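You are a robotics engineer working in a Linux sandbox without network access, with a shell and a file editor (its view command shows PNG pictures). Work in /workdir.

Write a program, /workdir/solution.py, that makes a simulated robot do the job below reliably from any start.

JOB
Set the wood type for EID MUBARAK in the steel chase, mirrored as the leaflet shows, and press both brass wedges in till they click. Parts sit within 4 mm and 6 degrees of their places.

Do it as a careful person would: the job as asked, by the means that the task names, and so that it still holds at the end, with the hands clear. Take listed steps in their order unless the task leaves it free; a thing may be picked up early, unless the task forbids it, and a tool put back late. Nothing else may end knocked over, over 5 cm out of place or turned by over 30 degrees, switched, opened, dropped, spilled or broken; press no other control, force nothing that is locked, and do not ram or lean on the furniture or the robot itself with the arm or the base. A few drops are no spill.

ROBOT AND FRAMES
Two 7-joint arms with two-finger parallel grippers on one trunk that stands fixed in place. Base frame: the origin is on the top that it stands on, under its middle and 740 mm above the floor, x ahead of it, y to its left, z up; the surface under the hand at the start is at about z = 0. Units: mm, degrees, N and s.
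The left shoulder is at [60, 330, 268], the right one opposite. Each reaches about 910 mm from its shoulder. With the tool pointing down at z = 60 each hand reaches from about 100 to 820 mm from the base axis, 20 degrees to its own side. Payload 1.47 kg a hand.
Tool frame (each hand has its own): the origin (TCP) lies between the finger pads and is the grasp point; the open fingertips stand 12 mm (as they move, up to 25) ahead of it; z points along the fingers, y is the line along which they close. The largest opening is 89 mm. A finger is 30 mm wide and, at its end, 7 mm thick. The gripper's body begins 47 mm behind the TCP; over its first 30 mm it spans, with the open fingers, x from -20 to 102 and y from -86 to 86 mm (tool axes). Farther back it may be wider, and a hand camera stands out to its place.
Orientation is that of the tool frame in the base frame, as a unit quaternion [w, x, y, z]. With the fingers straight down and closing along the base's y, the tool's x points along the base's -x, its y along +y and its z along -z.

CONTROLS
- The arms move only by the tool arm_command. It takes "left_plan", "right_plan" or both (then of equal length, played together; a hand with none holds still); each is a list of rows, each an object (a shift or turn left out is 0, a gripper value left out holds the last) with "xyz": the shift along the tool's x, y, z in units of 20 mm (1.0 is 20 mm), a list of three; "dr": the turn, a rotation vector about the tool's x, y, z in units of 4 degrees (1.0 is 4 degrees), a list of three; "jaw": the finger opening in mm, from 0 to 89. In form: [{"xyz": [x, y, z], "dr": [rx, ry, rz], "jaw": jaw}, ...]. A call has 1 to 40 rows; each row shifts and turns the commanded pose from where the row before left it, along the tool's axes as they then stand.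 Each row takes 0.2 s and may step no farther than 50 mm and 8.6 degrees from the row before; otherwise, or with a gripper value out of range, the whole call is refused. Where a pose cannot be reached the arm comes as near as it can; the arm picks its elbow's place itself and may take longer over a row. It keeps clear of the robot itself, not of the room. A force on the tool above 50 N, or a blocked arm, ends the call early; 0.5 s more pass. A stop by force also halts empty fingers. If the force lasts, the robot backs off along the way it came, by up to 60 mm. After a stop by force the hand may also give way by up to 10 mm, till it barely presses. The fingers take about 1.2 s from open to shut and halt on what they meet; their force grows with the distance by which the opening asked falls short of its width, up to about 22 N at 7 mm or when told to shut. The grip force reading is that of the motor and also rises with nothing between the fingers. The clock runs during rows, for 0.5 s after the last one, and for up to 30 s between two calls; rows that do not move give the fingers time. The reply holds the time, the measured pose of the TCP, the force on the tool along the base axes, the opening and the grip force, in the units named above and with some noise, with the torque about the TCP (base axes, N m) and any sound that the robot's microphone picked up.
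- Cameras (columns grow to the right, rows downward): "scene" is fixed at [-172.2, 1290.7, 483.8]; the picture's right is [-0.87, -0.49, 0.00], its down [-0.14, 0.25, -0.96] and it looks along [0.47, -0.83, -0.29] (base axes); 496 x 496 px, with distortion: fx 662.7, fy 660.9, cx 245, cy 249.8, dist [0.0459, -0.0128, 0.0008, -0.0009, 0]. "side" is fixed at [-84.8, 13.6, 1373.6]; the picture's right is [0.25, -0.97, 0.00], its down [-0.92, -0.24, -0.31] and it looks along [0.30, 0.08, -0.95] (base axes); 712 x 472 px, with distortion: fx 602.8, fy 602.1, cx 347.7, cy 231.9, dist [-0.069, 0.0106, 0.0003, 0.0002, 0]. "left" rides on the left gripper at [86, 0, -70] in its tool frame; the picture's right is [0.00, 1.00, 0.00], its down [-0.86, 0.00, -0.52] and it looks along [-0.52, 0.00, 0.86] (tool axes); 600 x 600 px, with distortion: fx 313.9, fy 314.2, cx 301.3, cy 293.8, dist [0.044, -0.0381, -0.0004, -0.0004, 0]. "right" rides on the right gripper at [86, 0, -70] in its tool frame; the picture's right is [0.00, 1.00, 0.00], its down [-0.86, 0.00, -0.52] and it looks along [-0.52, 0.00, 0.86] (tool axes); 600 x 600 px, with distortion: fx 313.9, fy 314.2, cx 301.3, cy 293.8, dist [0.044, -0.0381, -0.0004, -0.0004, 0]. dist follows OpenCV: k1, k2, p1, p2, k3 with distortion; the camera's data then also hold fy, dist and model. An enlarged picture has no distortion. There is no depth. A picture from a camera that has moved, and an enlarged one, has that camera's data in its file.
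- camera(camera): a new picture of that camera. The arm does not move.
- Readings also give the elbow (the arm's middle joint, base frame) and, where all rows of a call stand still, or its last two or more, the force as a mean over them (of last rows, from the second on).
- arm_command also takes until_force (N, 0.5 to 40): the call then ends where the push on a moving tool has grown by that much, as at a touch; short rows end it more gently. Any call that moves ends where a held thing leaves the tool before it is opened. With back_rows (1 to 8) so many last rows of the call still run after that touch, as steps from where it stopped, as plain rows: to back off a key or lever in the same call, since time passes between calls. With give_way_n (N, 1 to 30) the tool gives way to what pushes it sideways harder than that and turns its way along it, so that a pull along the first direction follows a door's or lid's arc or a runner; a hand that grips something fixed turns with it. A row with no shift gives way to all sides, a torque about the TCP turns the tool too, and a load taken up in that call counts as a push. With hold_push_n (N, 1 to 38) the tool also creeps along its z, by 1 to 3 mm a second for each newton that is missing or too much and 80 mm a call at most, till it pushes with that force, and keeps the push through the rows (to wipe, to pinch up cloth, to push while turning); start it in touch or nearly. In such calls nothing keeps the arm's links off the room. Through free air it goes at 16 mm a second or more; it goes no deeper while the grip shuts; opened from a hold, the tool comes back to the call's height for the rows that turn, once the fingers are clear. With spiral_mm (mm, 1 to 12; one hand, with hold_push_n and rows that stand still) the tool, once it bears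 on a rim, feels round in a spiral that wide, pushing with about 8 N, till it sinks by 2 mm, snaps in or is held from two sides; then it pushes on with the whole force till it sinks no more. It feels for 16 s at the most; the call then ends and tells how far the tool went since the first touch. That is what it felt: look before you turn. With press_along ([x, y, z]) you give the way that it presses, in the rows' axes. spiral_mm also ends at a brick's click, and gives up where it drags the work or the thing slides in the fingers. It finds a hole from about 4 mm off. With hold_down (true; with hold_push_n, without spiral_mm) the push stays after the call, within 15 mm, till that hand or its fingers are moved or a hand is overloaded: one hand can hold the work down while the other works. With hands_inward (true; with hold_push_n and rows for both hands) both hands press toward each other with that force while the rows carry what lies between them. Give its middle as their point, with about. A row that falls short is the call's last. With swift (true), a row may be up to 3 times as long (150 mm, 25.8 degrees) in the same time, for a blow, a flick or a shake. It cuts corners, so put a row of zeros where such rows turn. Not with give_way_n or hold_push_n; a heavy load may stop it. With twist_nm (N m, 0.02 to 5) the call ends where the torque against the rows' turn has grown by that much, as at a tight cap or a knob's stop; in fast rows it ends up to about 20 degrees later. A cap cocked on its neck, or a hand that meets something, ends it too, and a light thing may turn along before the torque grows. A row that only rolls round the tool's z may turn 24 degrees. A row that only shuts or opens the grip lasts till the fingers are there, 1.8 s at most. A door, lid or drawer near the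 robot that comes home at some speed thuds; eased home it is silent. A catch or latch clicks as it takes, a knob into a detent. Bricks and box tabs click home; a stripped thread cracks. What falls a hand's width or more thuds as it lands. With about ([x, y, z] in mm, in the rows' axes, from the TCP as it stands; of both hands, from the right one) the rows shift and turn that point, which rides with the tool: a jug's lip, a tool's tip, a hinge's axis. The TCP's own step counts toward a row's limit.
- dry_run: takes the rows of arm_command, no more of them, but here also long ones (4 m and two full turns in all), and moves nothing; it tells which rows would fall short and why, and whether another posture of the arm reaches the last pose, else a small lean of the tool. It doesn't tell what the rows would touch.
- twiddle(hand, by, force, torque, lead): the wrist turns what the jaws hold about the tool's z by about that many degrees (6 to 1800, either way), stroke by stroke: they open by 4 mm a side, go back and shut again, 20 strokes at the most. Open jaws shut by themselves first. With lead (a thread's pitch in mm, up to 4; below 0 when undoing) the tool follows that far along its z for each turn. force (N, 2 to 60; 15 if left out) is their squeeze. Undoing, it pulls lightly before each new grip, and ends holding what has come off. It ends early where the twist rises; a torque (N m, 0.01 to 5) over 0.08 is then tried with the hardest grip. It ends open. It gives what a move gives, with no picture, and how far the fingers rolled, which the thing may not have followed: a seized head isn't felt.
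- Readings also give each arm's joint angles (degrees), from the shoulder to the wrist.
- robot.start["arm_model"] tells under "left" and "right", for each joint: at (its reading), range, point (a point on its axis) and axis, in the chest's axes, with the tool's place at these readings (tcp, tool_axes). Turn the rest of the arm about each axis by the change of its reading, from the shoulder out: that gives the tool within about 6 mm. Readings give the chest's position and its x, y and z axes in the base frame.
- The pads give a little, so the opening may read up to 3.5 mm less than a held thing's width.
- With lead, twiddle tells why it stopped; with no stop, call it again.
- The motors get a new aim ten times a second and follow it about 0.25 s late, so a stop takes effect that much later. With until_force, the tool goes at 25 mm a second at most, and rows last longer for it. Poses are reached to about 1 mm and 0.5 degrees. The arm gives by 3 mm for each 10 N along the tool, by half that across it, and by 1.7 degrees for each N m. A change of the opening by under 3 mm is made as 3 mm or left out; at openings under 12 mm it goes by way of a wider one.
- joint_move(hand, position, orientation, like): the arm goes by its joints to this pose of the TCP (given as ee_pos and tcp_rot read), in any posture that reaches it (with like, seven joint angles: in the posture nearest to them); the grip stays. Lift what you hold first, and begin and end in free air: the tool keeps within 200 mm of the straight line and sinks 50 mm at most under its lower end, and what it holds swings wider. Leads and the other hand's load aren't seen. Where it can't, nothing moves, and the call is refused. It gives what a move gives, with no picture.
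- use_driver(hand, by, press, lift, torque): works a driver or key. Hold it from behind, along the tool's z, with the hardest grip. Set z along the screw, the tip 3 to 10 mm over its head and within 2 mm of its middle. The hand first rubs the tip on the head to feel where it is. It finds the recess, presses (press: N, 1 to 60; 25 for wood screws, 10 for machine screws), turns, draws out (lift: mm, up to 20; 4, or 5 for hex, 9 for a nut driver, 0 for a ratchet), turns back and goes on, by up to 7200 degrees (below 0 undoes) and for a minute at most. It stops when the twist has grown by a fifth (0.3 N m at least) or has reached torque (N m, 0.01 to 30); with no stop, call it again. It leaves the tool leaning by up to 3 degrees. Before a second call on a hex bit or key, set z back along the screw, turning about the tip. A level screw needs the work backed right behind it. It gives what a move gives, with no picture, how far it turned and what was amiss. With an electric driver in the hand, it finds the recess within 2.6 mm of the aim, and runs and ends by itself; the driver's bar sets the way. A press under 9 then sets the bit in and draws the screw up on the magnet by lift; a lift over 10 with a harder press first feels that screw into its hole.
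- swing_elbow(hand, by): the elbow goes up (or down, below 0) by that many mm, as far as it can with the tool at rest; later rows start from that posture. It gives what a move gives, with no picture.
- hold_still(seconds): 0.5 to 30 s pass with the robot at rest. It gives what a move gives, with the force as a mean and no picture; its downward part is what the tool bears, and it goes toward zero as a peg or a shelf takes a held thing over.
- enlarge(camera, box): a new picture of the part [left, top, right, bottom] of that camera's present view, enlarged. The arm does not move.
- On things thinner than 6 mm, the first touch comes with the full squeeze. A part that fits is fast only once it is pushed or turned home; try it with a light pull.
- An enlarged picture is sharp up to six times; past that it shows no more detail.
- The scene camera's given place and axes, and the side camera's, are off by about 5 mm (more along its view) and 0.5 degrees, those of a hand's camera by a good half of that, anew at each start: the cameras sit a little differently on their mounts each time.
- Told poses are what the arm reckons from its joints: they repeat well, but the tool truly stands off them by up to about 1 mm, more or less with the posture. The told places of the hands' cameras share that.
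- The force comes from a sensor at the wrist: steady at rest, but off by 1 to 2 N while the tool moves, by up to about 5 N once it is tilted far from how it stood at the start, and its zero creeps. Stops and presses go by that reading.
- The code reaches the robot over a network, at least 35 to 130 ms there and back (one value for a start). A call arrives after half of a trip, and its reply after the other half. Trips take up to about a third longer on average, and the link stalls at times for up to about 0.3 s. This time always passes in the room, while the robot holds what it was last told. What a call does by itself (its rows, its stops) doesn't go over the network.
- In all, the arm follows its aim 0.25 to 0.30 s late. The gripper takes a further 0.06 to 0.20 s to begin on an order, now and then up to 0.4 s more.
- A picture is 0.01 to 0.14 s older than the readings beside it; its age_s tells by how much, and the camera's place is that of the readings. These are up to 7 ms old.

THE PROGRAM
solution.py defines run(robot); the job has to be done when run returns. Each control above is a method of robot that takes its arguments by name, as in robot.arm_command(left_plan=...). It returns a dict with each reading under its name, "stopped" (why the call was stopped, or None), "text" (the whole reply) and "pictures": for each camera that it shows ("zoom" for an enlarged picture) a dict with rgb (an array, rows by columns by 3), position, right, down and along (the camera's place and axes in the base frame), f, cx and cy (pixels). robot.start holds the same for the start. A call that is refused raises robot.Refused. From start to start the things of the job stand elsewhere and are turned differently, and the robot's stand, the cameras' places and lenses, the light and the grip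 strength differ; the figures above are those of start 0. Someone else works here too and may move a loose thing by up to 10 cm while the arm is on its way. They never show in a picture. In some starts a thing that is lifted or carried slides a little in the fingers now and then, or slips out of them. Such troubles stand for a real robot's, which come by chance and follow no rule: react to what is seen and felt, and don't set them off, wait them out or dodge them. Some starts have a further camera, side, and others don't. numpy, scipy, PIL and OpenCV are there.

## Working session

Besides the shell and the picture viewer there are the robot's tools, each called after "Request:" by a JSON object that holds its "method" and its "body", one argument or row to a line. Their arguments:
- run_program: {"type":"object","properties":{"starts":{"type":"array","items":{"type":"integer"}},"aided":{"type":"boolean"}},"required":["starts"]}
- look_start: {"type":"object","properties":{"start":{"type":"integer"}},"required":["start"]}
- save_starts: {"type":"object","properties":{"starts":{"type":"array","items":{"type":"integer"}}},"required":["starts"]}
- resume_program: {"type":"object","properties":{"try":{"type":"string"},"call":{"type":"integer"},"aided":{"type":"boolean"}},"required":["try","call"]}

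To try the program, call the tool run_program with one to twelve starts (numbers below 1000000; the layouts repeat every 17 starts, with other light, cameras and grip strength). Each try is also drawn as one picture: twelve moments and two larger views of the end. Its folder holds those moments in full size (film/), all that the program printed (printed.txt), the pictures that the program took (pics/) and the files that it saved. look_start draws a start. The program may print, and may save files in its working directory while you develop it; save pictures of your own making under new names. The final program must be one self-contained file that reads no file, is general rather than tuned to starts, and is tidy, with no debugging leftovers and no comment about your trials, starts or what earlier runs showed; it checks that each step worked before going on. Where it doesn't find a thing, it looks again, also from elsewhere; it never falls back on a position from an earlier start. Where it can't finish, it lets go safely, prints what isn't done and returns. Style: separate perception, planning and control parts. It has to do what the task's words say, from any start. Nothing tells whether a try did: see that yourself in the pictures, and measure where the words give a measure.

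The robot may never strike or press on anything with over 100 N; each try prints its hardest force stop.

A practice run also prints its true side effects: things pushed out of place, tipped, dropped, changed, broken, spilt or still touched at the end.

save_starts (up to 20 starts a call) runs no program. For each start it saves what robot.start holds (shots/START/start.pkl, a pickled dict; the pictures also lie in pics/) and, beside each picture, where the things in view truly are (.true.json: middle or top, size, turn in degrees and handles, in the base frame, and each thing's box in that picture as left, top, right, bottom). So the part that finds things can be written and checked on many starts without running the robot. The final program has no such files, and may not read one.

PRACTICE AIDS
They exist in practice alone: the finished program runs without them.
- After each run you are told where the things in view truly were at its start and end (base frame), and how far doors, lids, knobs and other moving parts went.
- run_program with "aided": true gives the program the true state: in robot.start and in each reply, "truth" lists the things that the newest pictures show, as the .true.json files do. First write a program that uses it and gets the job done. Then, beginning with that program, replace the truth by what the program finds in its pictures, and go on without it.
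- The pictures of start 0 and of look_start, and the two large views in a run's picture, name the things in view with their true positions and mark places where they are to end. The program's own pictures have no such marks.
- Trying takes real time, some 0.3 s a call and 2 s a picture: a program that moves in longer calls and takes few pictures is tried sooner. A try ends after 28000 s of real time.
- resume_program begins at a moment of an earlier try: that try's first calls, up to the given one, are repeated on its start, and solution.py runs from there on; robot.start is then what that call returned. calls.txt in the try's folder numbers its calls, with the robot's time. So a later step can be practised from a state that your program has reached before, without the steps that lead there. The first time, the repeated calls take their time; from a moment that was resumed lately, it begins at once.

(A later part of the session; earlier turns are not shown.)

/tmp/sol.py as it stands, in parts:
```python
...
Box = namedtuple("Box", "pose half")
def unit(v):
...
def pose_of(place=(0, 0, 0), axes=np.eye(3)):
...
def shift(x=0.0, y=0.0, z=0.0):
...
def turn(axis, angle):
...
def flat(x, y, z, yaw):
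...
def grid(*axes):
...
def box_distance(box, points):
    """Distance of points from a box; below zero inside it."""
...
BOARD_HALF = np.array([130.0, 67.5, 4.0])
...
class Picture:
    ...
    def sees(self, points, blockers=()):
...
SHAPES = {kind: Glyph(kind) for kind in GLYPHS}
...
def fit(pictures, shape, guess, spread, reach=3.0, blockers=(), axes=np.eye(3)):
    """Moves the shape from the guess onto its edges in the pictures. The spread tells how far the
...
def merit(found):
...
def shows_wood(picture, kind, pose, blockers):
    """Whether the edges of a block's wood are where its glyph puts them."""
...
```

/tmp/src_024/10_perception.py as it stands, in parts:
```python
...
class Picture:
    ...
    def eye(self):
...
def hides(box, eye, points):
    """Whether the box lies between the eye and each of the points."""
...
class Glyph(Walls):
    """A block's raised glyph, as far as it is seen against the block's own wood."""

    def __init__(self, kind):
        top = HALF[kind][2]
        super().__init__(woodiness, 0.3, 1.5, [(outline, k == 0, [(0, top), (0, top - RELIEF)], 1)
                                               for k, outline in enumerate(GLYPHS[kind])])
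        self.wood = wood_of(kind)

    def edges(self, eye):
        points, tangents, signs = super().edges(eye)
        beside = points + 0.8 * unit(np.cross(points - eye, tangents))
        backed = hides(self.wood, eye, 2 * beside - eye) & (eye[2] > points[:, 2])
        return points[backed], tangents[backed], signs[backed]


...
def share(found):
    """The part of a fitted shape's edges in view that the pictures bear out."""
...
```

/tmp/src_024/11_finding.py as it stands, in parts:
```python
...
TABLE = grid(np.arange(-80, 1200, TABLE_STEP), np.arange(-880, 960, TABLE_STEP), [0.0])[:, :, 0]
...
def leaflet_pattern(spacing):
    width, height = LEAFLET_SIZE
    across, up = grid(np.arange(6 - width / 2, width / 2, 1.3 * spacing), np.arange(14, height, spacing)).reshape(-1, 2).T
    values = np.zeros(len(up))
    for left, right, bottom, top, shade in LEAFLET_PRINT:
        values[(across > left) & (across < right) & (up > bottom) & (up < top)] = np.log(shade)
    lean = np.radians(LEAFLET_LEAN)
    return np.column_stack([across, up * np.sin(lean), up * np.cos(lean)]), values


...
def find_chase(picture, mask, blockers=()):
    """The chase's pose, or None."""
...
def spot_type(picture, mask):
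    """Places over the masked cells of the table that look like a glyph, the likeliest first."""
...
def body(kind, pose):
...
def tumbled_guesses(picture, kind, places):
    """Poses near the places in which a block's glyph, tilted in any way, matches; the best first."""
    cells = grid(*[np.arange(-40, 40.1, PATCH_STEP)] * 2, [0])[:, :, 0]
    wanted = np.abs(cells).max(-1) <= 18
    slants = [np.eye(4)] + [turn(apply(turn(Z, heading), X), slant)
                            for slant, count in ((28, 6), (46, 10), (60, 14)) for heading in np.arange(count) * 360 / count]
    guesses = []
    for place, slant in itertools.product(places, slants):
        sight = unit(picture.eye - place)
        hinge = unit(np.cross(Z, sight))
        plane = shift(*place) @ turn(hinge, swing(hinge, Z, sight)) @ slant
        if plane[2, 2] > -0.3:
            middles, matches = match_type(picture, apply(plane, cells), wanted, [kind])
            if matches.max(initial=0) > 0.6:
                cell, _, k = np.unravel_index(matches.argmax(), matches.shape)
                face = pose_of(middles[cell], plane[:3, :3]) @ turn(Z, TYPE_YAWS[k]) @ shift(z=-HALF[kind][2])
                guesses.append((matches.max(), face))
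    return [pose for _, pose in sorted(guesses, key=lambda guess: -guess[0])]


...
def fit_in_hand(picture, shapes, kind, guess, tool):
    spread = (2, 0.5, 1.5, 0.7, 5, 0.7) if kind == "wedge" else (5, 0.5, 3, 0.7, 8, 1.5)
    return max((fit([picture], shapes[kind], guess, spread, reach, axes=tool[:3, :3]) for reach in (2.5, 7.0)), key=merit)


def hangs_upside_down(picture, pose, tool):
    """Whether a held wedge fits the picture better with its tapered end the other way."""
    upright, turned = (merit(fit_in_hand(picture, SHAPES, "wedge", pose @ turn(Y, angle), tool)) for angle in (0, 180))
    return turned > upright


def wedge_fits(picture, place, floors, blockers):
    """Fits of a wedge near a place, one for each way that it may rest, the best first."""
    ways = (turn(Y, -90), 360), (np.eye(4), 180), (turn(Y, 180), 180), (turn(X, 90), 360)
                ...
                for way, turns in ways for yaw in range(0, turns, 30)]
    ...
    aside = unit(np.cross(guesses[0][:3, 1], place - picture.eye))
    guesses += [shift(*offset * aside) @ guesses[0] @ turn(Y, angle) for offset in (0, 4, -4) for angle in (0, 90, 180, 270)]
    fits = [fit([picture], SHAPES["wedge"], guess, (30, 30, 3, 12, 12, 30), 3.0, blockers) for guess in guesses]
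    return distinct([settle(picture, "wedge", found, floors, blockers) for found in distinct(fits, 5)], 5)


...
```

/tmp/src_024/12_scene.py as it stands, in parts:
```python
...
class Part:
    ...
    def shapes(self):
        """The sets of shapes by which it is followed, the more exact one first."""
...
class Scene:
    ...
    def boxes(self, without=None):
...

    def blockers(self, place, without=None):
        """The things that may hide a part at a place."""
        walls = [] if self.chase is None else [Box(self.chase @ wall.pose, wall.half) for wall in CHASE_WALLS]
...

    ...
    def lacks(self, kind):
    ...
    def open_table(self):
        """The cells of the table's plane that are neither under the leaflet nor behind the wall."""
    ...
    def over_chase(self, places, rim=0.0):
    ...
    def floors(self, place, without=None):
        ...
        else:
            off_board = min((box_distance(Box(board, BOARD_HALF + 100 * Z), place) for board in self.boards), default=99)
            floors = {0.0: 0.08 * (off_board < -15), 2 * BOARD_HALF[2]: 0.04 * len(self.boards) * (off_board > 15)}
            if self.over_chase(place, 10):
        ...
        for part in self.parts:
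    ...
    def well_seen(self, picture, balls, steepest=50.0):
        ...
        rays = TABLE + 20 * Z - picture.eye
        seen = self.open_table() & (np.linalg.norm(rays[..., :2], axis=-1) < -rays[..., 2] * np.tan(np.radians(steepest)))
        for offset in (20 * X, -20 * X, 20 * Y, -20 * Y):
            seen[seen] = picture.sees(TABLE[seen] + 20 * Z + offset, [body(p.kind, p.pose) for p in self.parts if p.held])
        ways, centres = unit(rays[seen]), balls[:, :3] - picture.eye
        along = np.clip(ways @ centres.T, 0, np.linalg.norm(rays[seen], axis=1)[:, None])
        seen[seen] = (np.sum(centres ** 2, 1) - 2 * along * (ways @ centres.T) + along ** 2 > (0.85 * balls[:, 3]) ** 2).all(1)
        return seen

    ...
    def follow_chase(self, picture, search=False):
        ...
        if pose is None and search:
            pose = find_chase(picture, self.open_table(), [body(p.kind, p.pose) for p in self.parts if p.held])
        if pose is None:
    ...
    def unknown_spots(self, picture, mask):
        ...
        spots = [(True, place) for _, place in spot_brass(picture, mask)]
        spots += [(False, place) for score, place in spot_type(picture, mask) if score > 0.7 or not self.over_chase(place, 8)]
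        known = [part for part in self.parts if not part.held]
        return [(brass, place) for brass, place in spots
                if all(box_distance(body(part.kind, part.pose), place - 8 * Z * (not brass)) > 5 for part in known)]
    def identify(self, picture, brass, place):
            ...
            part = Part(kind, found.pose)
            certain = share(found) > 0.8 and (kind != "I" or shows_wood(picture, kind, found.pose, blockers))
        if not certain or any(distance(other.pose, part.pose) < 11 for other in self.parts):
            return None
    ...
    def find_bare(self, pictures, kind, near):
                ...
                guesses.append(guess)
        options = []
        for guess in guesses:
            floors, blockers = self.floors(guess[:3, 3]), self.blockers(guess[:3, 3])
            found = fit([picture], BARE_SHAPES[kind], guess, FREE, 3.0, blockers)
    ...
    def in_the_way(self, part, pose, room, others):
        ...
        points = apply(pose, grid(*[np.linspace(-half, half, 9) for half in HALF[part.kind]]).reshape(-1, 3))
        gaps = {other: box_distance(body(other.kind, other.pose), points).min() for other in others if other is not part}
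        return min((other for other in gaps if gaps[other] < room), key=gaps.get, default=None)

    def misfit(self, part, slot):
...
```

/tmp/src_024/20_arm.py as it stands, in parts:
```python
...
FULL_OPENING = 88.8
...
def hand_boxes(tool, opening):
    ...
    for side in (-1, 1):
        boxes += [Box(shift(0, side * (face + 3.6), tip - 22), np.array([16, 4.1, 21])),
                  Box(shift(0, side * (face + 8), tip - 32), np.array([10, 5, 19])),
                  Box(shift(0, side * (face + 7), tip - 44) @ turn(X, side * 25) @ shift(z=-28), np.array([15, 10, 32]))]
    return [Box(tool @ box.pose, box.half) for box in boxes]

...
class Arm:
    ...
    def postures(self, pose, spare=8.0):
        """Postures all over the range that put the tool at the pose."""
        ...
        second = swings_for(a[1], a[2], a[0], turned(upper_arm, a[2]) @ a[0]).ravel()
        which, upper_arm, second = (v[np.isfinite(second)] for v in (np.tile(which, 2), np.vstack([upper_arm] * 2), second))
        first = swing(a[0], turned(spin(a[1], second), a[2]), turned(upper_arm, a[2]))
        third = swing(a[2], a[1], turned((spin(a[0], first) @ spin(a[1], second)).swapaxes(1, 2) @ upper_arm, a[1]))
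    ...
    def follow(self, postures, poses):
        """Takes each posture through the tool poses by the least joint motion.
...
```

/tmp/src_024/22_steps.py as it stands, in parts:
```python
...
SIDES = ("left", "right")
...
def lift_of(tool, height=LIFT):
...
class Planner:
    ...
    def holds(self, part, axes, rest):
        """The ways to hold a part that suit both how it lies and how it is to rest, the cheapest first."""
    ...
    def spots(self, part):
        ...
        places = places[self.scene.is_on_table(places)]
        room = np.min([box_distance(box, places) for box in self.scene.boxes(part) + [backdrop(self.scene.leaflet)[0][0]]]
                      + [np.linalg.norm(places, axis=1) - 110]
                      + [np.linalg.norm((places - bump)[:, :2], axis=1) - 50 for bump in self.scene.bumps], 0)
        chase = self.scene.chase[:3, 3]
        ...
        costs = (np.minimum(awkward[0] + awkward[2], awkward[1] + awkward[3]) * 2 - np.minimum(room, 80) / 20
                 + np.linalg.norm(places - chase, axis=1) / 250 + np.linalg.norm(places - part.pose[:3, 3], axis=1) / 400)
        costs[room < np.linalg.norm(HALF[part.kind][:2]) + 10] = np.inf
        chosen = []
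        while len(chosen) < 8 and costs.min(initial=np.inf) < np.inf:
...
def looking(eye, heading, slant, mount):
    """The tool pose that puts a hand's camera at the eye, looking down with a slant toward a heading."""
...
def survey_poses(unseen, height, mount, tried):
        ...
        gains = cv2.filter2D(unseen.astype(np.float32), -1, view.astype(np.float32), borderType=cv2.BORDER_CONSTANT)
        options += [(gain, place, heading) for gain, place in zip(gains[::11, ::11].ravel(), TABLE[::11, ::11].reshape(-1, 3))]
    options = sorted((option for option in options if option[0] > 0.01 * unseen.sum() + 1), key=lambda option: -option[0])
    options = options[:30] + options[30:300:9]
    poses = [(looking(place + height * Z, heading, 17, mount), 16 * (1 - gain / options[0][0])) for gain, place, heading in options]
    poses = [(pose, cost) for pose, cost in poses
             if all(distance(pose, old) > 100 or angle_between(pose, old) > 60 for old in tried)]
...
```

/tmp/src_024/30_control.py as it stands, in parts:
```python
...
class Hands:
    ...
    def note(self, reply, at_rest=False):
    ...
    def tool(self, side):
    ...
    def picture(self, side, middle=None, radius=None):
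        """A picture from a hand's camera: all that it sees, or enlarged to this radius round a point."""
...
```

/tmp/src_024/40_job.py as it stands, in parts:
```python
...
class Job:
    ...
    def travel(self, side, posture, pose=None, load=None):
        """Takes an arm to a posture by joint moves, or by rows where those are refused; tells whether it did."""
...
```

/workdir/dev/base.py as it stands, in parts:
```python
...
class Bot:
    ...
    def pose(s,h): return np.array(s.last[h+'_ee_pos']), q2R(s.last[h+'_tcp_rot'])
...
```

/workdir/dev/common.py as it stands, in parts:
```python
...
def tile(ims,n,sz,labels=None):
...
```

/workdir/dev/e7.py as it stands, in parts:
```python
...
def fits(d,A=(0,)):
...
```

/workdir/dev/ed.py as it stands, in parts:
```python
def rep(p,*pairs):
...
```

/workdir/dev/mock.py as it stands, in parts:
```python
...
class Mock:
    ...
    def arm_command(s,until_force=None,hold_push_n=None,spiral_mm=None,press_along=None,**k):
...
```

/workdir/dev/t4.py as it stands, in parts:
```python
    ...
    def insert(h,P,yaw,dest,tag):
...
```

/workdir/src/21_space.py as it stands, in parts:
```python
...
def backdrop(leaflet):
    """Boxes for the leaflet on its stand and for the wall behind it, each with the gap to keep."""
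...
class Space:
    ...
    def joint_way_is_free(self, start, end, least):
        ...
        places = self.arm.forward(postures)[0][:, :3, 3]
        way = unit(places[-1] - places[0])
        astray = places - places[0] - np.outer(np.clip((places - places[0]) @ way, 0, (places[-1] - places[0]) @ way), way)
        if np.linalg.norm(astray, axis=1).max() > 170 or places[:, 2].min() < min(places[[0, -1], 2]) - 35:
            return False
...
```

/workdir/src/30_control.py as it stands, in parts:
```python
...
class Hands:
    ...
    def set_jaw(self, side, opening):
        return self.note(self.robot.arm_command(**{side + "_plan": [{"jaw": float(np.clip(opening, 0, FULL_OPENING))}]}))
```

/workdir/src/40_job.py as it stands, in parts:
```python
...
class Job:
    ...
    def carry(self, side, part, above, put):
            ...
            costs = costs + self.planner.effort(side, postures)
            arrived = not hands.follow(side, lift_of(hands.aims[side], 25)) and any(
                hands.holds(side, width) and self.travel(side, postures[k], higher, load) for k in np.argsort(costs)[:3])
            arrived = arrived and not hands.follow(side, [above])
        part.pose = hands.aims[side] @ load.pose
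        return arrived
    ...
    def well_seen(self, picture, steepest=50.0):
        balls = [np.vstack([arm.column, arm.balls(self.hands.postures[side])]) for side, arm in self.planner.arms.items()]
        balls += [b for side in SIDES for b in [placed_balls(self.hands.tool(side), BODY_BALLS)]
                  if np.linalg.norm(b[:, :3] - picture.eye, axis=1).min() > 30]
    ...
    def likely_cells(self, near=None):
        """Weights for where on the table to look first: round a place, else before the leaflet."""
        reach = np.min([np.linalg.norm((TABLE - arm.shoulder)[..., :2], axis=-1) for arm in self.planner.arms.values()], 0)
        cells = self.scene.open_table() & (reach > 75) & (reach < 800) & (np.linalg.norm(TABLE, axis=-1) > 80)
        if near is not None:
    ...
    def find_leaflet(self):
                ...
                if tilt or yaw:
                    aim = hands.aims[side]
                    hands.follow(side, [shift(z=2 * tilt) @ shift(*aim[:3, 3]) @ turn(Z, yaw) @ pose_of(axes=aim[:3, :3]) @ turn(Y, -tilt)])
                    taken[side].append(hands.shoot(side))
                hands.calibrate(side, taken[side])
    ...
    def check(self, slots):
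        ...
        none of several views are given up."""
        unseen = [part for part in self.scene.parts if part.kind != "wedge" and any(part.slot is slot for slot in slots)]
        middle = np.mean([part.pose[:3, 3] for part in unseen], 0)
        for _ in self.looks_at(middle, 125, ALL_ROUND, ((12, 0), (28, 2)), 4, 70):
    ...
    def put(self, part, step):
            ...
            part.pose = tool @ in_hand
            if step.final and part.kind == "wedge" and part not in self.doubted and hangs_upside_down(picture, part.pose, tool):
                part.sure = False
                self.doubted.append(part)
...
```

View /tmp/a.png

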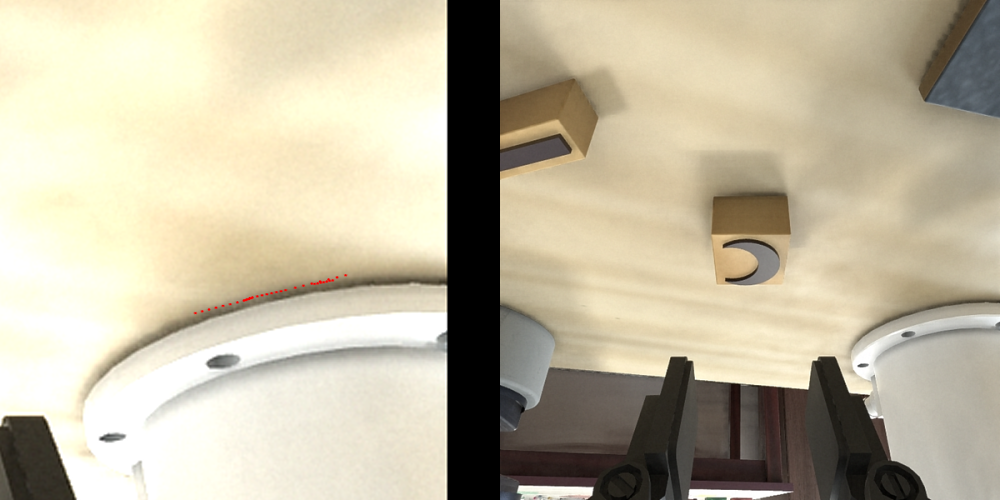

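```bash
cd /workdir && cat > /tmp/e.py <<'E'
import sys; sys.path.insert(0,'dev')
from ed import rep
rep('src/10_perception.py',
'''        backed = hides(self.wood, eye, 2 * beside - eye) & (eye[2] > points[:, 2])
''','''        backed = hides(self.wood, eye, 2 * beside - eye) & (unit(eye - points)[:, 2] > 0.17)
''',
'''    """A block's raised glyph, as far as it is seen against the block's own wood."""''',
'''    """A block's raised glyph, as far as it is seen against the block's own wood and not edge-on."""''')
rep('src/12_scene.py',
'''            certain = share(found) > 0.8 and (kind != "I" or shows_wood(picture, kind, found.pose, blockers))
''','''            doubtful = kind == "I" or not self.lacks(kind)
            certain = share(found) > 0.8 and (not doubtful or shows_wood(picture, kind, found.pose, blockers))
''')
E
python3 /tmp/e.py; awk 'length>120 {print FILENAME": "FNR": "length}' src/*.py; cat dev/mk.py; cat dev/wrap.py
```

```text
src/11_finding.py: 41: 122
src/11_finding.py: 296: 124
src/11_finding.py: 369: 122
src/11_finding.py: 385: 125
src/12_scene.py: 83: 121
src/12_scene.py: 96: 122
src/12_scene.py: 98: 122
src/12_scene.py: 101: 127
src/12_scene.py: 158: 126
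src/12_scene.py: 275: 121
src/20_arm.py: 41: 121
src/20_arm.py: 129: 124
src/21_space.py: 129: 123
src/22_steps.py: 160: 122
src/22_steps.py: 167: 122
src/22_steps.py: 263: 127
src/22_steps.py: 264: 122
src/22_steps.py: 266: 132
src/30_control.py: 115: 121
src/40_job.py: 89: 121
src/40_job.py: 97: 122
src/40_job.py: 157: 123
src/40_job.py: 174: 140
src/40_job.py: 252: 121
src/40_job.py: 313: 128
import glob,sys
def source(extra=()):
    return ''.join(open(f).read() for f in sorted(glob.glob('/workdir/src/*.py'))+list(extra))
if __name__=='__main__':
    open('/workdir/solution.py','w').write(source(sys.argv[1:]))


# ---------------- development wrapper ----------------
import pickle as _pickle, time as _time, traceback as _tb, zlib as _zlib, os as _os
_LOG = [None]; _T = [0.0, 0]
def _show(p): return '(%.1f %.1f %.1f yaw %.1f tilt %.1f)' % (*p[:3, 3], yaw_of(p), np.degrees(np.arccos(np.clip(p[2, 2], -1, 1))))
def _fmt(a):
    if isinstance(a, Part): return '%s%s%s' % (a.kind, '' if a.sure else '?', _show(a.pose))
    if isinstance(a, Step): return 'Step(%.1f %s %s final=%s g=%s open %.0f goal %s)' % (a.cost, a.side, a.key[1], a.final, np.round(a.grasp.pose[:3, 3], 1), a.grasp.opening, _show(a.goal))
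    if isinstance(a, Slot): return 'slot:' + a.kind
    if isinstance(a, Picture): return 'pic'
    if isinstance(a, np.ndarray):
        if a.shape == (4, 4): return _show(a)
        return str(np.round(a, 1).tolist()) if a.size <= 7 else 'arr%s' % (a.shape,)
    if isinstance(a, (list, tuple)): return '[%s]' % ' '.join(map(_fmt, a)) if len(a) <= 4 else 'list%d' % len(a)
    if callable(a): return 'fn'
    if isinstance(a, float): return '%.2f' % a
    return str(a)[:90]
def log(*a):
    if _LOG[0]: _LOG[0].write('%4d %6.1f %s\n' % (_T[1], _T[0], ' '.join(x if isinstance(x, str) else _fmt(x) for x in a))); _LOG[0].flush()
_depth = [0]
def _trace(cls, name, before=False):
    f = getattr(cls, name)
    def g(self, *a, **k):
        if before: log('  ' * _depth[0] + '> ' + name, *a)
        t = _time.process_time(); _depth[0] += 1
        try: r = f(self, *a, **k)
        finally: _depth[0] -= 1
        log('  ' * _depth[0] + '< ' + name, *a, '=>', r, '[%.1fs]' % (_time.process_time() - t), _show(self.chase) if name == 'follow_chase' and r else '')
        return r
    setattr(cls, name, g)
for _n in ('fill', 'press', 'take_step', 'survey', 'study_wedge', 'study_block', 'look_round', 'search', 'put_aside', 'check', 'find', 'find_parts', 'is_fast'):
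    if hasattr(Job, _n): _trace(Job, _n, True)
for _c, _ns in ((Job, ('pick', 'put', 'lower', 'work_in', 'travel', 'carry', 'find_leaflet')), (Planner, ('next_step', 'clearing')), (Hands, ('calibrate',)),
                (Scene, ('follow_chase', 'follow_part', 'identify', 'find_taper', 'follow_held', 'misfit', 'find_tumbled', 'find_bare', 'find_glyph', 'forget'))):
    for _n in _ns:
        if hasattr(_c, _n): _trace(_c, _n)
class _Recorder:
    def __init__(s, robot, out):
        s._r, s._f = robot, out and open(out, 'wb'); s.start, s.Refused = robot.start, robot.Refused
        s._save(('start', {}, robot.start))
    def _save(s, item):
        if s._f: _pickle.dump(_zlib.compress(_pickle.dumps(item), 1), s._f); s._f.flush()
    def __getattr__(s, name):
        def call(**k):
            try: r = getattr(s._r, name)(**k)
            except s.Refused as e:
                log('    REFUSED', name, str(e)[:300]); s._save((name, k, str(e))); raise
            _T[0] = r.get('t', _T[0]); _T[1] += 1; s._save((name, k, r))
            side = k.get('hand') or ('left' if 'left_plan' in k else 'right')
            if name in ('arm_command', 'joint_move'):
                rows = k.get(side + '_plan', [])
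                log('      .', name[:3], side, 'n=%d' % len(rows), 'jaw=%s' % rows[0]['jaw'] if rows and 'jaw' in rows[0] else '', str(r[side + '_ee_pos']), 'o=%s' % r[side + '_opening'],
                    'F', str(r[side + '_contact_force']), 'q', str([round(x) for x in r[side + '_joint angles']]), 'STOP ' + str(r['stopped'])[:110] if r.get('stopped') else '', 'HEARD ' + str(r['heard']) if r.get('heard') else '')
            elif name == 'dry_run':
                if any('short' in x for x in r): log('      . dry', r['text'][:400])
            else: log('      .', name, str(k))
            return r
        return call
_run = run
def run(robot, out='rec.pkl', logname='log.txt'):
    _LOG[0] = open(logname, 'w'); _T[:] = 0.0, 0; t = _time.time()
    try: _run(_Recorder(robot, out))
    except Exception:
        log(_tb.format_exc()); print(_tb.format_exc()[-700:])
    print('sim %.0f s, real %.0f s, %d calls' % (_T[0], _time.time() - t, _T[1]))
```

```bash
cd /workdir && cat > /tmp/e.py <<'E'
import sys; sys.path.insert(0,'dev')
from ed import rep
rep('src/11_finding.py',
'''    across, up = grid(np.arange(6 - width / 2, width / 2, 1.3 * spacing), np.arange(14, height, spacing)).reshape(-1, 2).T
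''','''    columns, rows = np.arange(6 - width / 2, width / 2, 1.3 * spacing), np.arange(14, height, spacing)
    across, up = grid(columns, rows).reshape(-1, 2).T
''',
'''                            for slant, count in ((28, 6), (46, 10), (60, 14)) for heading in np.arange(count) * 360 / count]
''','''                            for slant, count in ((28, 6), (46, 10), (60, 14))
                            for heading in np.arange(count) * 360 / count]
''',
'''    upright, turned = (merit(fit_in_hand(picture, SHAPES, "wedge", pose @ turn(Y, angle), tool)) for angle in (0, 180))
    return turned > upright
''','''    fits = [fit_in_hand(picture, SHAPES, "wedge", pose @ turn(Y, angle), tool) for angle in (0, 180)]
    return merit(fits[1]) > merit(fits[0])
''',
'''    guesses += [shift(*offset * aside) @ guesses[0] @ turn(Y, angle) for offset in (0, 4, -4) for angle in (0, 90, 180, 270)]
''','''    guesses += [shift(*offset * aside) @ guesses[0] @ turn(Y, angle)
                for offset in (0, 4, -4) for angle in (0, 90, 180, 270)]
''',
'''    return max((fit([picture], shapes[kind], guess, spread, reach, axes=tool[:3, :3]) for reach in (2.5, 7.0)), key=merit)
''','''    fits = [fit([picture], shapes[kind], guess, spread, reach, axes=tool[:3, :3]) for reach in (2.5, 7.0)]
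    return max(fits, key=merit)
''')
rep('src/12_scene.py',
'''            off_board = min((box_distance(Box(board, BOARD_HALF + 100 * Z), place) for board in self.boards), default=99)
''','''            off_board = min([99] + [box_distance(Box(board, BOARD_HALF + 100 * Z), place) for board in self.boards])
''',
'''        seen = self.open_table() & (np.linalg.norm(rays[..., :2], axis=-1) < -rays[..., 2] * np.tan(np.radians(steepest)))
        for offset in (20 * X, -20 * X, 20 * Y, -20 * Y):
            seen[seen] = picture.sees(TABLE[seen] + 20 * Z + offset, [body(p.kind, p.pose) for p in self.parts if p.held])
''','''        seen = self.open_table() & (-unit(rays)[..., 2] > np.cos(np.radians(steepest)))
        for offset in (20 * X, -20 * X, 20 * Y, -20 * Y):
            seen[seen] = picture.sees(TABLE[seen] + 20 * Z + offset, self.held_bodies())
''',
'''        seen[seen] = (np.sum(centres ** 2, 1) - 2 * along * (ways @ centres.T) + along ** 2 > (0.85 * balls[:, 3]) ** 2).all(1)
''','''        squared_gaps = np.sum(centres ** 2, 1) - 2 * along * (ways @ centres.T) + along ** 2
        seen[seen] = (squared_gaps > (0.85 * balls[:, 3]) ** 2).all(1)
''',
'''find_chase(picture, self.open_table(), [body(p.kind, p.pose) for p in self.parts if p.held])''',
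'''find_chase(picture, self.open_table(), self.held_bodies())''',
'''    def blockers(self, place, without=None):
''','''    def held_bodies(self):
        return [body(part.kind, part.pose) for part in self.parts if part.held]

    def blockers(self, place, without=None):
''',
'''        spots += [(False, place) for score, place in spot_type(picture, mask) if score > 0.7 or not self.over_chase(place, 8)]
''','''        spots += [(False, place) for score, place in spot_type(picture, mask)
                  if score > 0.7 or not self.over_chase(place, 8)]
''',
'''        gaps = {other: box_distance(body(other.kind, other.pose), points).min() for other in others if other is not part}
''','''        gaps = {other: box_distance(body(other.kind, other.pose), points).min()
                for other in others if other is not part}
''')
rep('src/20_arm.py',
'''        boxes += [Box(shift(0, side * (face + 3.6), tip - 22), np.array([16, 4.1, 21])),
                  Box(shift(0, side * (face + 8), tip - 32), np.array([10, 5, 19])),
                  Box(shift(0, side * (face + 7), tip - 44) @ turn(X, side * 25) @ shift(z=-28), np.array([15, 10, 32]))]
''','''        link = shift(0, side * (face + 7), tip - 44) @ turn(X, side * 25) @ shift(z=-28)
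        boxes += [Box(shift(0, side * (face + 3.6), tip - 22), np.array([16, 4.1, 21])),
                  Box(shift(0, side * (face + 8), tip - 32), np.array([10, 5, 19])),
                  Box(link, np.array([15, 10, 32]))]
''',
'''        which, upper_arm, second = (v[np.isfinite(second)] for v in (np.tile(which, 2), np.vstack([upper_arm] * 2), second))
''','''        solved = np.isfinite(second)
        which, upper_arm, second = np.tile(which, 2)[solved], np.vstack([upper_arm] * 2)[solved], second[solved]
''')
rep('src/21_space.py',
'''        way = unit(places[-1] - places[0])
        astray = places - places[0] - np.outer(np.clip((places - places[0]) @ way, 0, (places[-1] - places[0]) @ way), way)
''','''        gone = places - places[0]
        way = unit(gone[-1])
        astray = gone - np.outer(np.clip(gone @ way, 0, gone[-1] @ way), way)
''')
rep('src/22_steps.py',
'''        room = np.min([box_distance(box, places) for box in self.scene.boxes(part) + [backdrop(self.scene.leaflet)[0][0]]]
                      + [np.linalg.norm(places, axis=1) - 110]
''','''        boxes = self.scene.boxes(part) + [backdrop(self.scene.leaflet)[0][0]]
        room = np.min([box_distance(box, places) for box in boxes] + [np.linalg.norm(places, axis=1) - 110]
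''',
'''                 + np.linalg.norm(places - chase, axis=1) / 250 + np.linalg.norm(places - part.pose[:3, 3], axis=1) / 400)
''','''                 + np.linalg.norm(places - chase, axis=1) / 250
                 + np.linalg.norm(places - part.pose[:3, 3], axis=1) / 400)
''',
'''        options += [(gain, place, heading) for gain, place in zip(gains[::11, ::11].ravel(), TABLE[::11, ::11].reshape(-1, 3))]
    options = sorted((option for option in options if option[0] > 0.01 * unseen.sum() + 1), key=lambda option: -option[0])
    options = options[:30] + options[30:300:9]
    poses = [(looking(place + height * Z, heading, 17, mount), 16 * (1 - gain / options[0][0])) for gain, place, heading in options]
''','''        options += [(gain, place, heading) for gain, place in zip(gains[::11, ::11].ravel(), places) if gain > least]
    options.sort(key=lambda option: -option[0])
    poses = [(looking(place + height * Z, heading, 17, mount), 16 * (1 - gain / options[0][0]))
             for gain, place, heading in options[:30] + options[30:300:9]]
''',
'''    options = []
    for heading in range(0, 360, 45):
        ahead, aside, _''','''    places, least, options = TABLE[::11, ::11].reshape(-1, 3), 0.01 * unseen.sum() + 1, []
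    for heading in range(0, 360, 45):
        ahead, aside, _''')
rep('src/30_control.py',
'''        return self.note(self.robot.arm_command(**{side + "_plan": [{"jaw": float(np.clip(opening, 0, FULL_OPENING))}]}))
''','''        row = {"jaw": float(np.clip(opening, 0, FULL_OPENING))}
        return self.note(self.robot.arm_command(**{side + "_plan": [row]}))
''')
rep('src/40_job.py',
'''        balls = [np.vstack([arm.column, arm.balls(self.hands.postures[side])]) for side, arm in self.planner.arms.items()]
''','''        arms, postures = self.planner.arms, self.hands.postures
        balls = [np.vstack([arms[side].column, arms[side].balls(postures[side])]) for side in SIDES]
''',
'''        reach = np.min([np.linalg.norm((TABLE - arm.shoulder)[..., :2], axis=-1) for arm in self.planner.arms.values()], 0)
''','''        shoulders = [arm.shoulder for arm in self.planner.arms.values()]
        reach = np.min([np.linalg.norm((TABLE - shoulder)[..., :2], axis=-1) for shoulder in shoulders], 0)
''',
'''                    aim = hands.aims[side]
                    hands.follow(side, [shift(z=2 * tilt) @ shift(*aim[:3, 3]) @ turn(Z, yaw) @ pose_of(axes=aim[:3, :3]) @ turn(Y, -tilt)])
''','''                    place, axes = hands.aims[side][:3, 3], pose_of(axes=hands.aims[side][:3, :3])
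                    hands.follow(side, [flat(*place + 2 * tilt * Z, yaw) @ axes @ turn(Y, -tilt)])
''',
'''        unseen = [part for part in self.scene.parts if part.kind != "wedge" and any(part.slot is slot for slot in slots)]
''','''        unseen = [part for part in map(self.scene.in_slot, slots) if part and part.kind != "wedge"]
''',
'''            if step.final and part.kind == "wedge" and part not in self.doubted and hangs_upside_down(picture, part.pose, tool):
''','''            is_new_wedge = step.final and part.kind == "wedge" and part not in self.doubted
            if is_new_wedge and hangs_upside_down(picture, part.pose, tool):
''',
'''            arrived = not hands.follow(side, lift_of(hands.aims[side], 25)) and any(
                hands.holds(side, width) and self.travel(side, postures[k], higher, load) for k in np.argsort(costs)[:3])
            arrived = arrived and not hands.follow(side, [above])
''','''            tries = (hands.holds(side, width) and self.travel(side, posture, higher, load)
                     for posture in postures[np.argsort(costs)[:3]])
            arrived = (not hands.follow(side, lift_of(hands.aims[side], 25)) and any(tries)
                       and not hands.follow(side, [above]))
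''')
E
python3 /tmp/e.py; awk 'length>120 {print FILENAME": "FNR": "length}' src/*.py; cat dev/mock.py | head -150
```

```text
import sys,pickle,time,os; sys.path[:0]=['/workdir','/workdir/dev']
import mk
_f='/tmp/solw%d.py'%os.getpid(); open(_f,'w').write(mk.source(['/workdir/dev/wrap.py'])); sys.path.insert(0,'/tmp')
solw=__import__('solw%d'%os.getpid()); globals().update({k:v for k,v in vars(solw).items() if not k.startswith('__')})
from lib_dev import load,truth,wr
np.set_printoptions(suppress=True,precision=2,linewidth=200)
def kind_of(n):
    w=n.split()
    return 'wedge' if 'wedge' in n else 'chase' if 'chase' in n else 'board' if 'board' in n else 'leaflet' if 'leaflet' in n else w[1].upper() if w[0]=='letter' else w[0]
def tpose(t):
    k=kind_of(t['name']); c=t['centre']
    if k in('chase','board'): return flat(c[0],c[1],0,t['yaw']+90*(k=='board' and t['size'][0]<t['size'][1]))
    if k=='wedge':
        p=flat(c[0],c[1],0,t['yaw'])@turn(Y,-t['tilt'])
    else: p=flat(c[0],c[1],0,t['yaw'])@turn(Y,t['tilt'])
    return shift(z=max(t['foot_top_z'][0],0)-lowest(k,p))@p
TEX={}
for k,o in GLYPHS.items():
    c=np.zeros((400,400),np.uint8); cv2.fillPoly(c,[np.int32((np.array(p)[:,::-1]+20)*10*16) for p in o],1,shift=4); TEX[k]=c
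from scipy.spatial import ConvexHull
WPL=np.unique(np.round(ConvexHull(WEDGE_CORNERS).equations,5),axis=0)
def box_planes(c,h): return np.array([(*(s*np.eye(3)[k]),-(s*c[k]+h[k])) for k in range(3) for s in(1,-1)])
class Refused(Exception): pass
class Mock:
    Refused=Refused
    def __init__(s,layout,seed=0,slip=0,moves=0):
        s.rng=np.random.default_rng(seed+layout*1000); st=load(layout); s.st=st; s.slip,s.moves=slip,moves
        s.arms={h:Arm(st,h) for h in SIDES}; s.q={h:np.array(st[h+'_joint angles']) for h in SIDES}; s.open={h:88.8 for h in SIDES}
        s.aim={h:s.arms[h].forward(s.q[h])[0] for h in SIDES}; s.t=0; s.held={}; s.events=[]; s.snapped=[]
        T=truth(layout); s.parts=[Part(kind_of(t['name']),tpose(t)) for t in T if kind_of(t['name']) in HALF]
        s.chase=[tpose(t) for t in T if kind_of(t['name'])=='chase'][0]; s.boards=[tpose(t) for t in T if kind_of(t['name'])=='board']
        s.leaflet=pickle.load(open('/workdir/dev/leafs.pkl','rb'))[layout]
        for p in s.parts:
            if not s.floor(p)>lowest(p.kind,p.pose)-3: p.pose=shift(z=-lowest(p.kind,p.pose))@p.pose
        for k in HALF:
            while [p.kind for p in s.parts].count(k)<[x.kind for x in SLOTS].count(k):
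                p=Part(k,flat(0,0,7.5,0)@turn(Y,-90) if k=='wedge' else flat(0,0,11.5,0)); s.parts.append(p); s.throw(p,s.chase[:3,3],400); s.events.append('made up '+k)
        s.told={h:inverse(s.aim[h])@Picture.told_pose(st['pictures'][h]) for h in SIDES}
        s.mount={h:shift(*s.rng.normal(0,2.2,3))@s.told[h]@turn(s.rng.normal(0,.17,3),1) for h in SIDES}
        s.start=dict(st); s.start['pictures']=dict(st['pictures']); 
        for h in SIDES: s.start['pictures'][h]=s.render(h)
    def throw(s,p,near,r,up=None):
        for _ in range(500):
            x=np.r_[near[:2]+s.rng.uniform(-r,r,2),0]
            l=apply(inverse(s.leaflet),x)
            if np.linalg.norm(x[:2]-near[:2])<r and l[1]<-35 and x[0]>130 and min(np.linalg.norm(x[:2]-a.shoulder[:2]) for a in s.arms.values())>110 and all(box_distance(b,x+5*Z)>28 for b in s.boxes(p)): break
        R=turn(Z,s.rng.uniform(-180,180))@(level(p.pose,upper_axis(p.pose) if up is None else up))
        p.pose=shift(*x)@R; p.pose=shift(z=-lowest(p.kind,p.pose))@p.pose
    def boxes(s,without=None):
        return [body(p.kind,p.pose) for p in s.parts if p is not without and p not in [x[0] for x in s.held.values()]]+[Box(b@shift(z=4),BOARD_HALF) for b in s.boards]+[Box(s.chase@shift(z=7.5),CHASE_HALF)]
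    def floor(s,p):
        pts=apply(p.pose,WEDGE_CORNERS) if p.kind=='wedge' else corners(body(p.kind,p.pose)); pts=pts[pts[:,2]<pts[:,2].min()+4]
        l=apply(inverse(s.chase),pts); f=0
        if (np.abs(l[:,:2])<CHASE_HALF[:2]).all(1).any():
            f=15
            for L in LINES:
                if (np.abs(l[:,0])<L.half_length+1.2).all() and (np.abs(l[:,1]-L.y)<18.8).all(): f=5+1.4*(p.kind=='wedge' and p not in s.snapped)
        for b in s.boards:
            if (np.abs(apply(inverse(b),pts)[:,:2])<BOARD_HALF[:2]).all(1).any(): f=max(f,8)
        for o in s.parts:
            if o is not p and (box_distance(body(o.kind,o.pose),pts*(1,1,0)+o.pose[2,3]*Z)<-.9).any() and o.pose[2,3]<p.pose[2,3]-2: f=max(f,corners(body(o.kind,o.pose))[:,2].max())
        return f
    def render(s,h,box=None):
        d=dict(s.st['pictures'][h]); tool=s.arms[h].forward(s.q[h])[0]; T=tool@s.told[h]; C=tool@s.mount[h]
        d.update(position=T[:3,3],right=T[:3,0],down=T[:3,1],along=T[:3,2])
        if box is not None:
            k=600/(box[2]-box[0]); d.update(f=d['f']*k,cx=(d['cx']-box[0]+.5)*k-.5,cy=(d['cy']-box[1]+.5)*k-.5); d.pop('dist',0); d.pop('fy',0)
        d['rgb']=np.zeros((600,600,3),np.uint8); P=Picture(d,C)
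        uv=grid(np.arange(600),np.arange(600))[...,::-1]; xy=(uv-P.centre)/P.focal
        if 'dist' in d:
            x0=xy
            for _ in range(3): r2=np.sum(xy**2,-1,keepdims=True); xy=x0/(1+r2*(P.dist[0]+P.dist[1]*r2))
        D=(np.dstack([xy,np.ones((600,600))])@C[:3,:3].T).astype(np.float32); e=C[:3,3]
        zb=np.where(D[...,2]<-1e-3,-e[2]/np.minimum(D[...,2],-1e-3),1e5); W=e+D*zb[...,None]
        img=np.array([165,150,115.],np.float32)*(1+.03*np.sin(W[...,0]/4))[...,None]; img[apply(inverse(s.leaflet),W)[...,1]>130]=140
        def roi(pose,half):
            c=corners(Box(pose,half))
            if ((c-e)@C[:3,2]).max()<5: return None
            if ((c-e)@C[:3,2]).min()<5: return np.s_[:,:]
            u=P.project(c); a=np.maximum(u.min(0)-12,0).astype(int); b=np.minimum(u.max(0)+12,600).astype(int)
            return np.s_[a[1]:b[1],a[0]:b[0]] if (b>a).all() else None
        def solid(pose,planes,r,col,mask=None):
            if r is None: return
            o=apply(inverse(pose),e); dd=D[r]@pose[:3,:3]; den=dd@planes[:,:3].T; t=-(planes[:,:3]@o+planes[:,3])/np.where(np.abs(den)<1e-9,1e-9,den)
            tin=np.where(den<0,t,-1e9); k=tin.argmax(-1); tin=tin.max(-1); hit=(tin<np.where(den>=0,t,1e9).min(-1))&(tin>1)&(tin<zb[r])
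            L=o+dd*tin[...,None]
            if mask is not None: hit&=mask(L)
            sh=.72+.28*(planes[:,:3]@pose[:3,:3].T@unit(np.array([.2,.15,1])))
            c=col(L[hit]) if callable(col) else np.array(col)
            img[r][hit]=c*sh[k[hit]][:,None]; zb[r][hit]=tin[hit]
        def bx(pose,c,h,col,mask=None): solid(pose,box_planes(np.array(c),np.array(h)),roi(pose@shift(*c),np.array(h)),col,mask)
        for b in s.boards: bx(b,(0,0,4),BOARD_HALF,(72,84,98))
        steel,bed=(85,88,90),(105,70,48); c=s.chase; bx(c,(0,0,2.5),(130,68,2.5),(100,105,112))
        for g in(1,-1):
            bx(c,(0,g*62.15,7.5),(130,5.85,7.5),steel); bx(c,(g*124.3,0,7.5),(5.7,68,7.5),steel); bx(c,(0,g*51.3,7.5),(118.6,5.2,7.5),bed)
            for L in LINES: bx(c,(g*(118.6+L.half_length+.5)/2,L.y,7.5),((118.6-L.half_length-.5)/2,18.2,7.5),bed)
        bx(c,(0,0,7.5),(118.6,9.9,7.5),bed)
        def paper(L):
            v=np.ones(len(L))
            for a,b,c_,d_,sh in LEAFLET_PRINT: v[(L[:,0]>a)&(L[:,0]<b)&(L[:,2]>c_)&(L[:,2]<d_)]=sh
            return v[:,None]*np.array([215,215,208])
        bx(s.leaflet@turn(X,-30),(0,1,155),(210,1,155),paper)
        for p in s.parts:
            r=roi(p.pose,HALF[p.kind])
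            if p.kind=='wedge': solid(p.pose,WPL,r,(150,115,22)); continue
            solid(p.pose,box_planes(-Z,HALF[p.kind]-Z),r,(160,130,80))
            for z in(9.9,10.4,11,11.5): solid(p.pose,box_planes(Z*z,HALF[p.kind]*(1,1,.001)),r,(35,32,32),lambda L:TEX[p.kind][tuple(np.clip((L[...,k]+20)*10,0,399).astype(int) for k in(0,1))]>0)
        o=s.open[h]; tip=tip_reach(o)
        for g in(1,-1): bx(tool,(0.7,g*(o/2+3.5),tip-21.9),(15,3.5,20),(25,25,25)); bx(tool,(0,g*(o/2+20),tip-45),(10,10,22),(20,20,20))
        bx(tool,(0,0,-100),(20,55,52),(130,130,130))
        d['rgb']=np.clip(cv2.GaussianBlur(img,(0,0),.8)+s.rng.normal(0,2,img.shape),0,255).astype(np.uint8); return d
    def reply(s,**k):
        r={'t':s.t,'stopped':None,'text':''}
        for h in SIDES:
            T=s.arms[h].forward(s.q[h])[0]; r.update({h+'_ee_pos':np.round(T[:3,3],1).tolist(),h+'_tcp_rot':np.roll(Rotation.from_matrix(T[:3,:3]).as_quat(),1).tolist(),h+'_opening':round(s.open[h],1),h+'_joint angles':s.q[h].tolist(),h+'_contact_force':[0,0,0],h+'_gripper_force':0})
        r.update(k); return r
    def event(s,*a): s.events.append(' '.join(map(str,a))); log('!!!! MOCK',*map(str,a))
    def place(s,h,q):
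        s.q[h]=q; T=s.arms[h].forward(q)[0]; o=SIDES[1-SIDES.index(h)]
        if h in s.held: p,rel=s.held[h]; p.pose=T@rel
        ob=np.vstack([s.arms[o].column,s.arms[o].balls(s.q[o]),placed_balls(s.arms[o].forward(s.q[o])[0],BODY_BALLS),MAST_BALLS])
        sp=Space(s.arms[h],[(b,0) for b,_ in backdrop(s.leaflet)],s.boxes(),ob,s.open[h])
        a,b=sp.hand_slack(T[None])[0],sp.arm_slack(q)
        return min(a+1.8,b+15)
    def poses(s,h,rows):
        T=s.aim[h]
        for r in rows:
            x,d=np.array(r.get('xyz',(0,0,0)))*20.,np.array(r.get('dr',(0,0,0)))*4.
            if np.linalg.norm(x)>50.01 or np.linalg.norm(d)>8.61: raise Refused('row too long')
            T=T@shift(*x)@turn(d,1); yield T
    def dry_run(s,**k):
        (n,rows),=k.items(); h=n[:-5]
        return {'text':''} if s.arms[h].follow(s.q[h][None],list(s.poses(h,rows)))[1][0] else {h+' hand would fall short':1,'text':'short'}
    def jaw(s,h,o):
        T=s.arms[h].forward(s.q[h])[0]; s.t+=abs(o-s.open[h])/70
        if h in s.held:
            if o>s.open[h]:
                p,_=s.held.pop(h); up=upper_axis(p.pose); p.pose=shift(*p.pose[:3,3])@level(p.pose,up); p.pose=shift(z=s.floor(p)-lowest(p.kind,p.pose))@p.pose; s.open[h]=o
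            return
        if o<s.open[h]:
            for p in s.parts:
                rel=inverse(T)@p.pose; k=np.abs(rel[1,:3]).argmax(); w=2*HALF[p.kind][k]
                if abs(rel[0,3])<22 and abs(rel[1,3])<s.open[h]/2 and -8<rel[2,3]<tip_reach(w)+14 and o<w:
                    log('     mock grip',p.kind,'off',rel[1,3],'angle',float(np.degrees(np.arccos(min(1,abs(rel[1,k]))))))
                    ax=rel[:3,k]*np.sign(rel[1,k]); hinge=unit(np.cross(ax,Y)); rel=shift(rel[0,3],0,rel[2,3])@turn(hinge,swing(hinge,ax,Y))@pose_of(axes=rel[:3,:3])
                    s.held[h]=(p,rel); s.open[h]=w-.5; s.will=s.rng.random()<s.slip; return
        s.open[h]=o
    def trouble(s,h):
        if h in s.held and s.will and s.held[h][0].pose[2,3]>40 and s.rng.random()<.15:
            p,rel=s.held[h]; s.will=False
```

```bash
cd /workdir && (OMP_NUM_THREADS=1 timeout 550 python3 dev/mock.py 2 9 seed=3 slip=0.1 moves=1 2>&1 | tail -20 | cut -c1-220)
```

```text
== layout 2
Done: the type is set and both wedges are pressed home.
sim 517 s, real 150 s, 436 calls
14/14 set, 2 snapped, 95 pics; moved wedge; dropped I [0. 0. 1.]; IK short right; IK short right; spiral; IK short right; spiral; slid D; slid wedge
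== layout 9
Done: the type is set and both wedges are pressed home.
sim 459 s, real 96 s, 387 calls
14/14 set, 2 snapped, 83 pics; moved K; slid M; slid K
```

```bash
cd /workdir && python3 dev/mk.py dev/wrap.py && rm -rf /tmp/src_027 && cp -r src /tmp/src_027 && wc -l solution.py
```

```text
2549 solution.py
```

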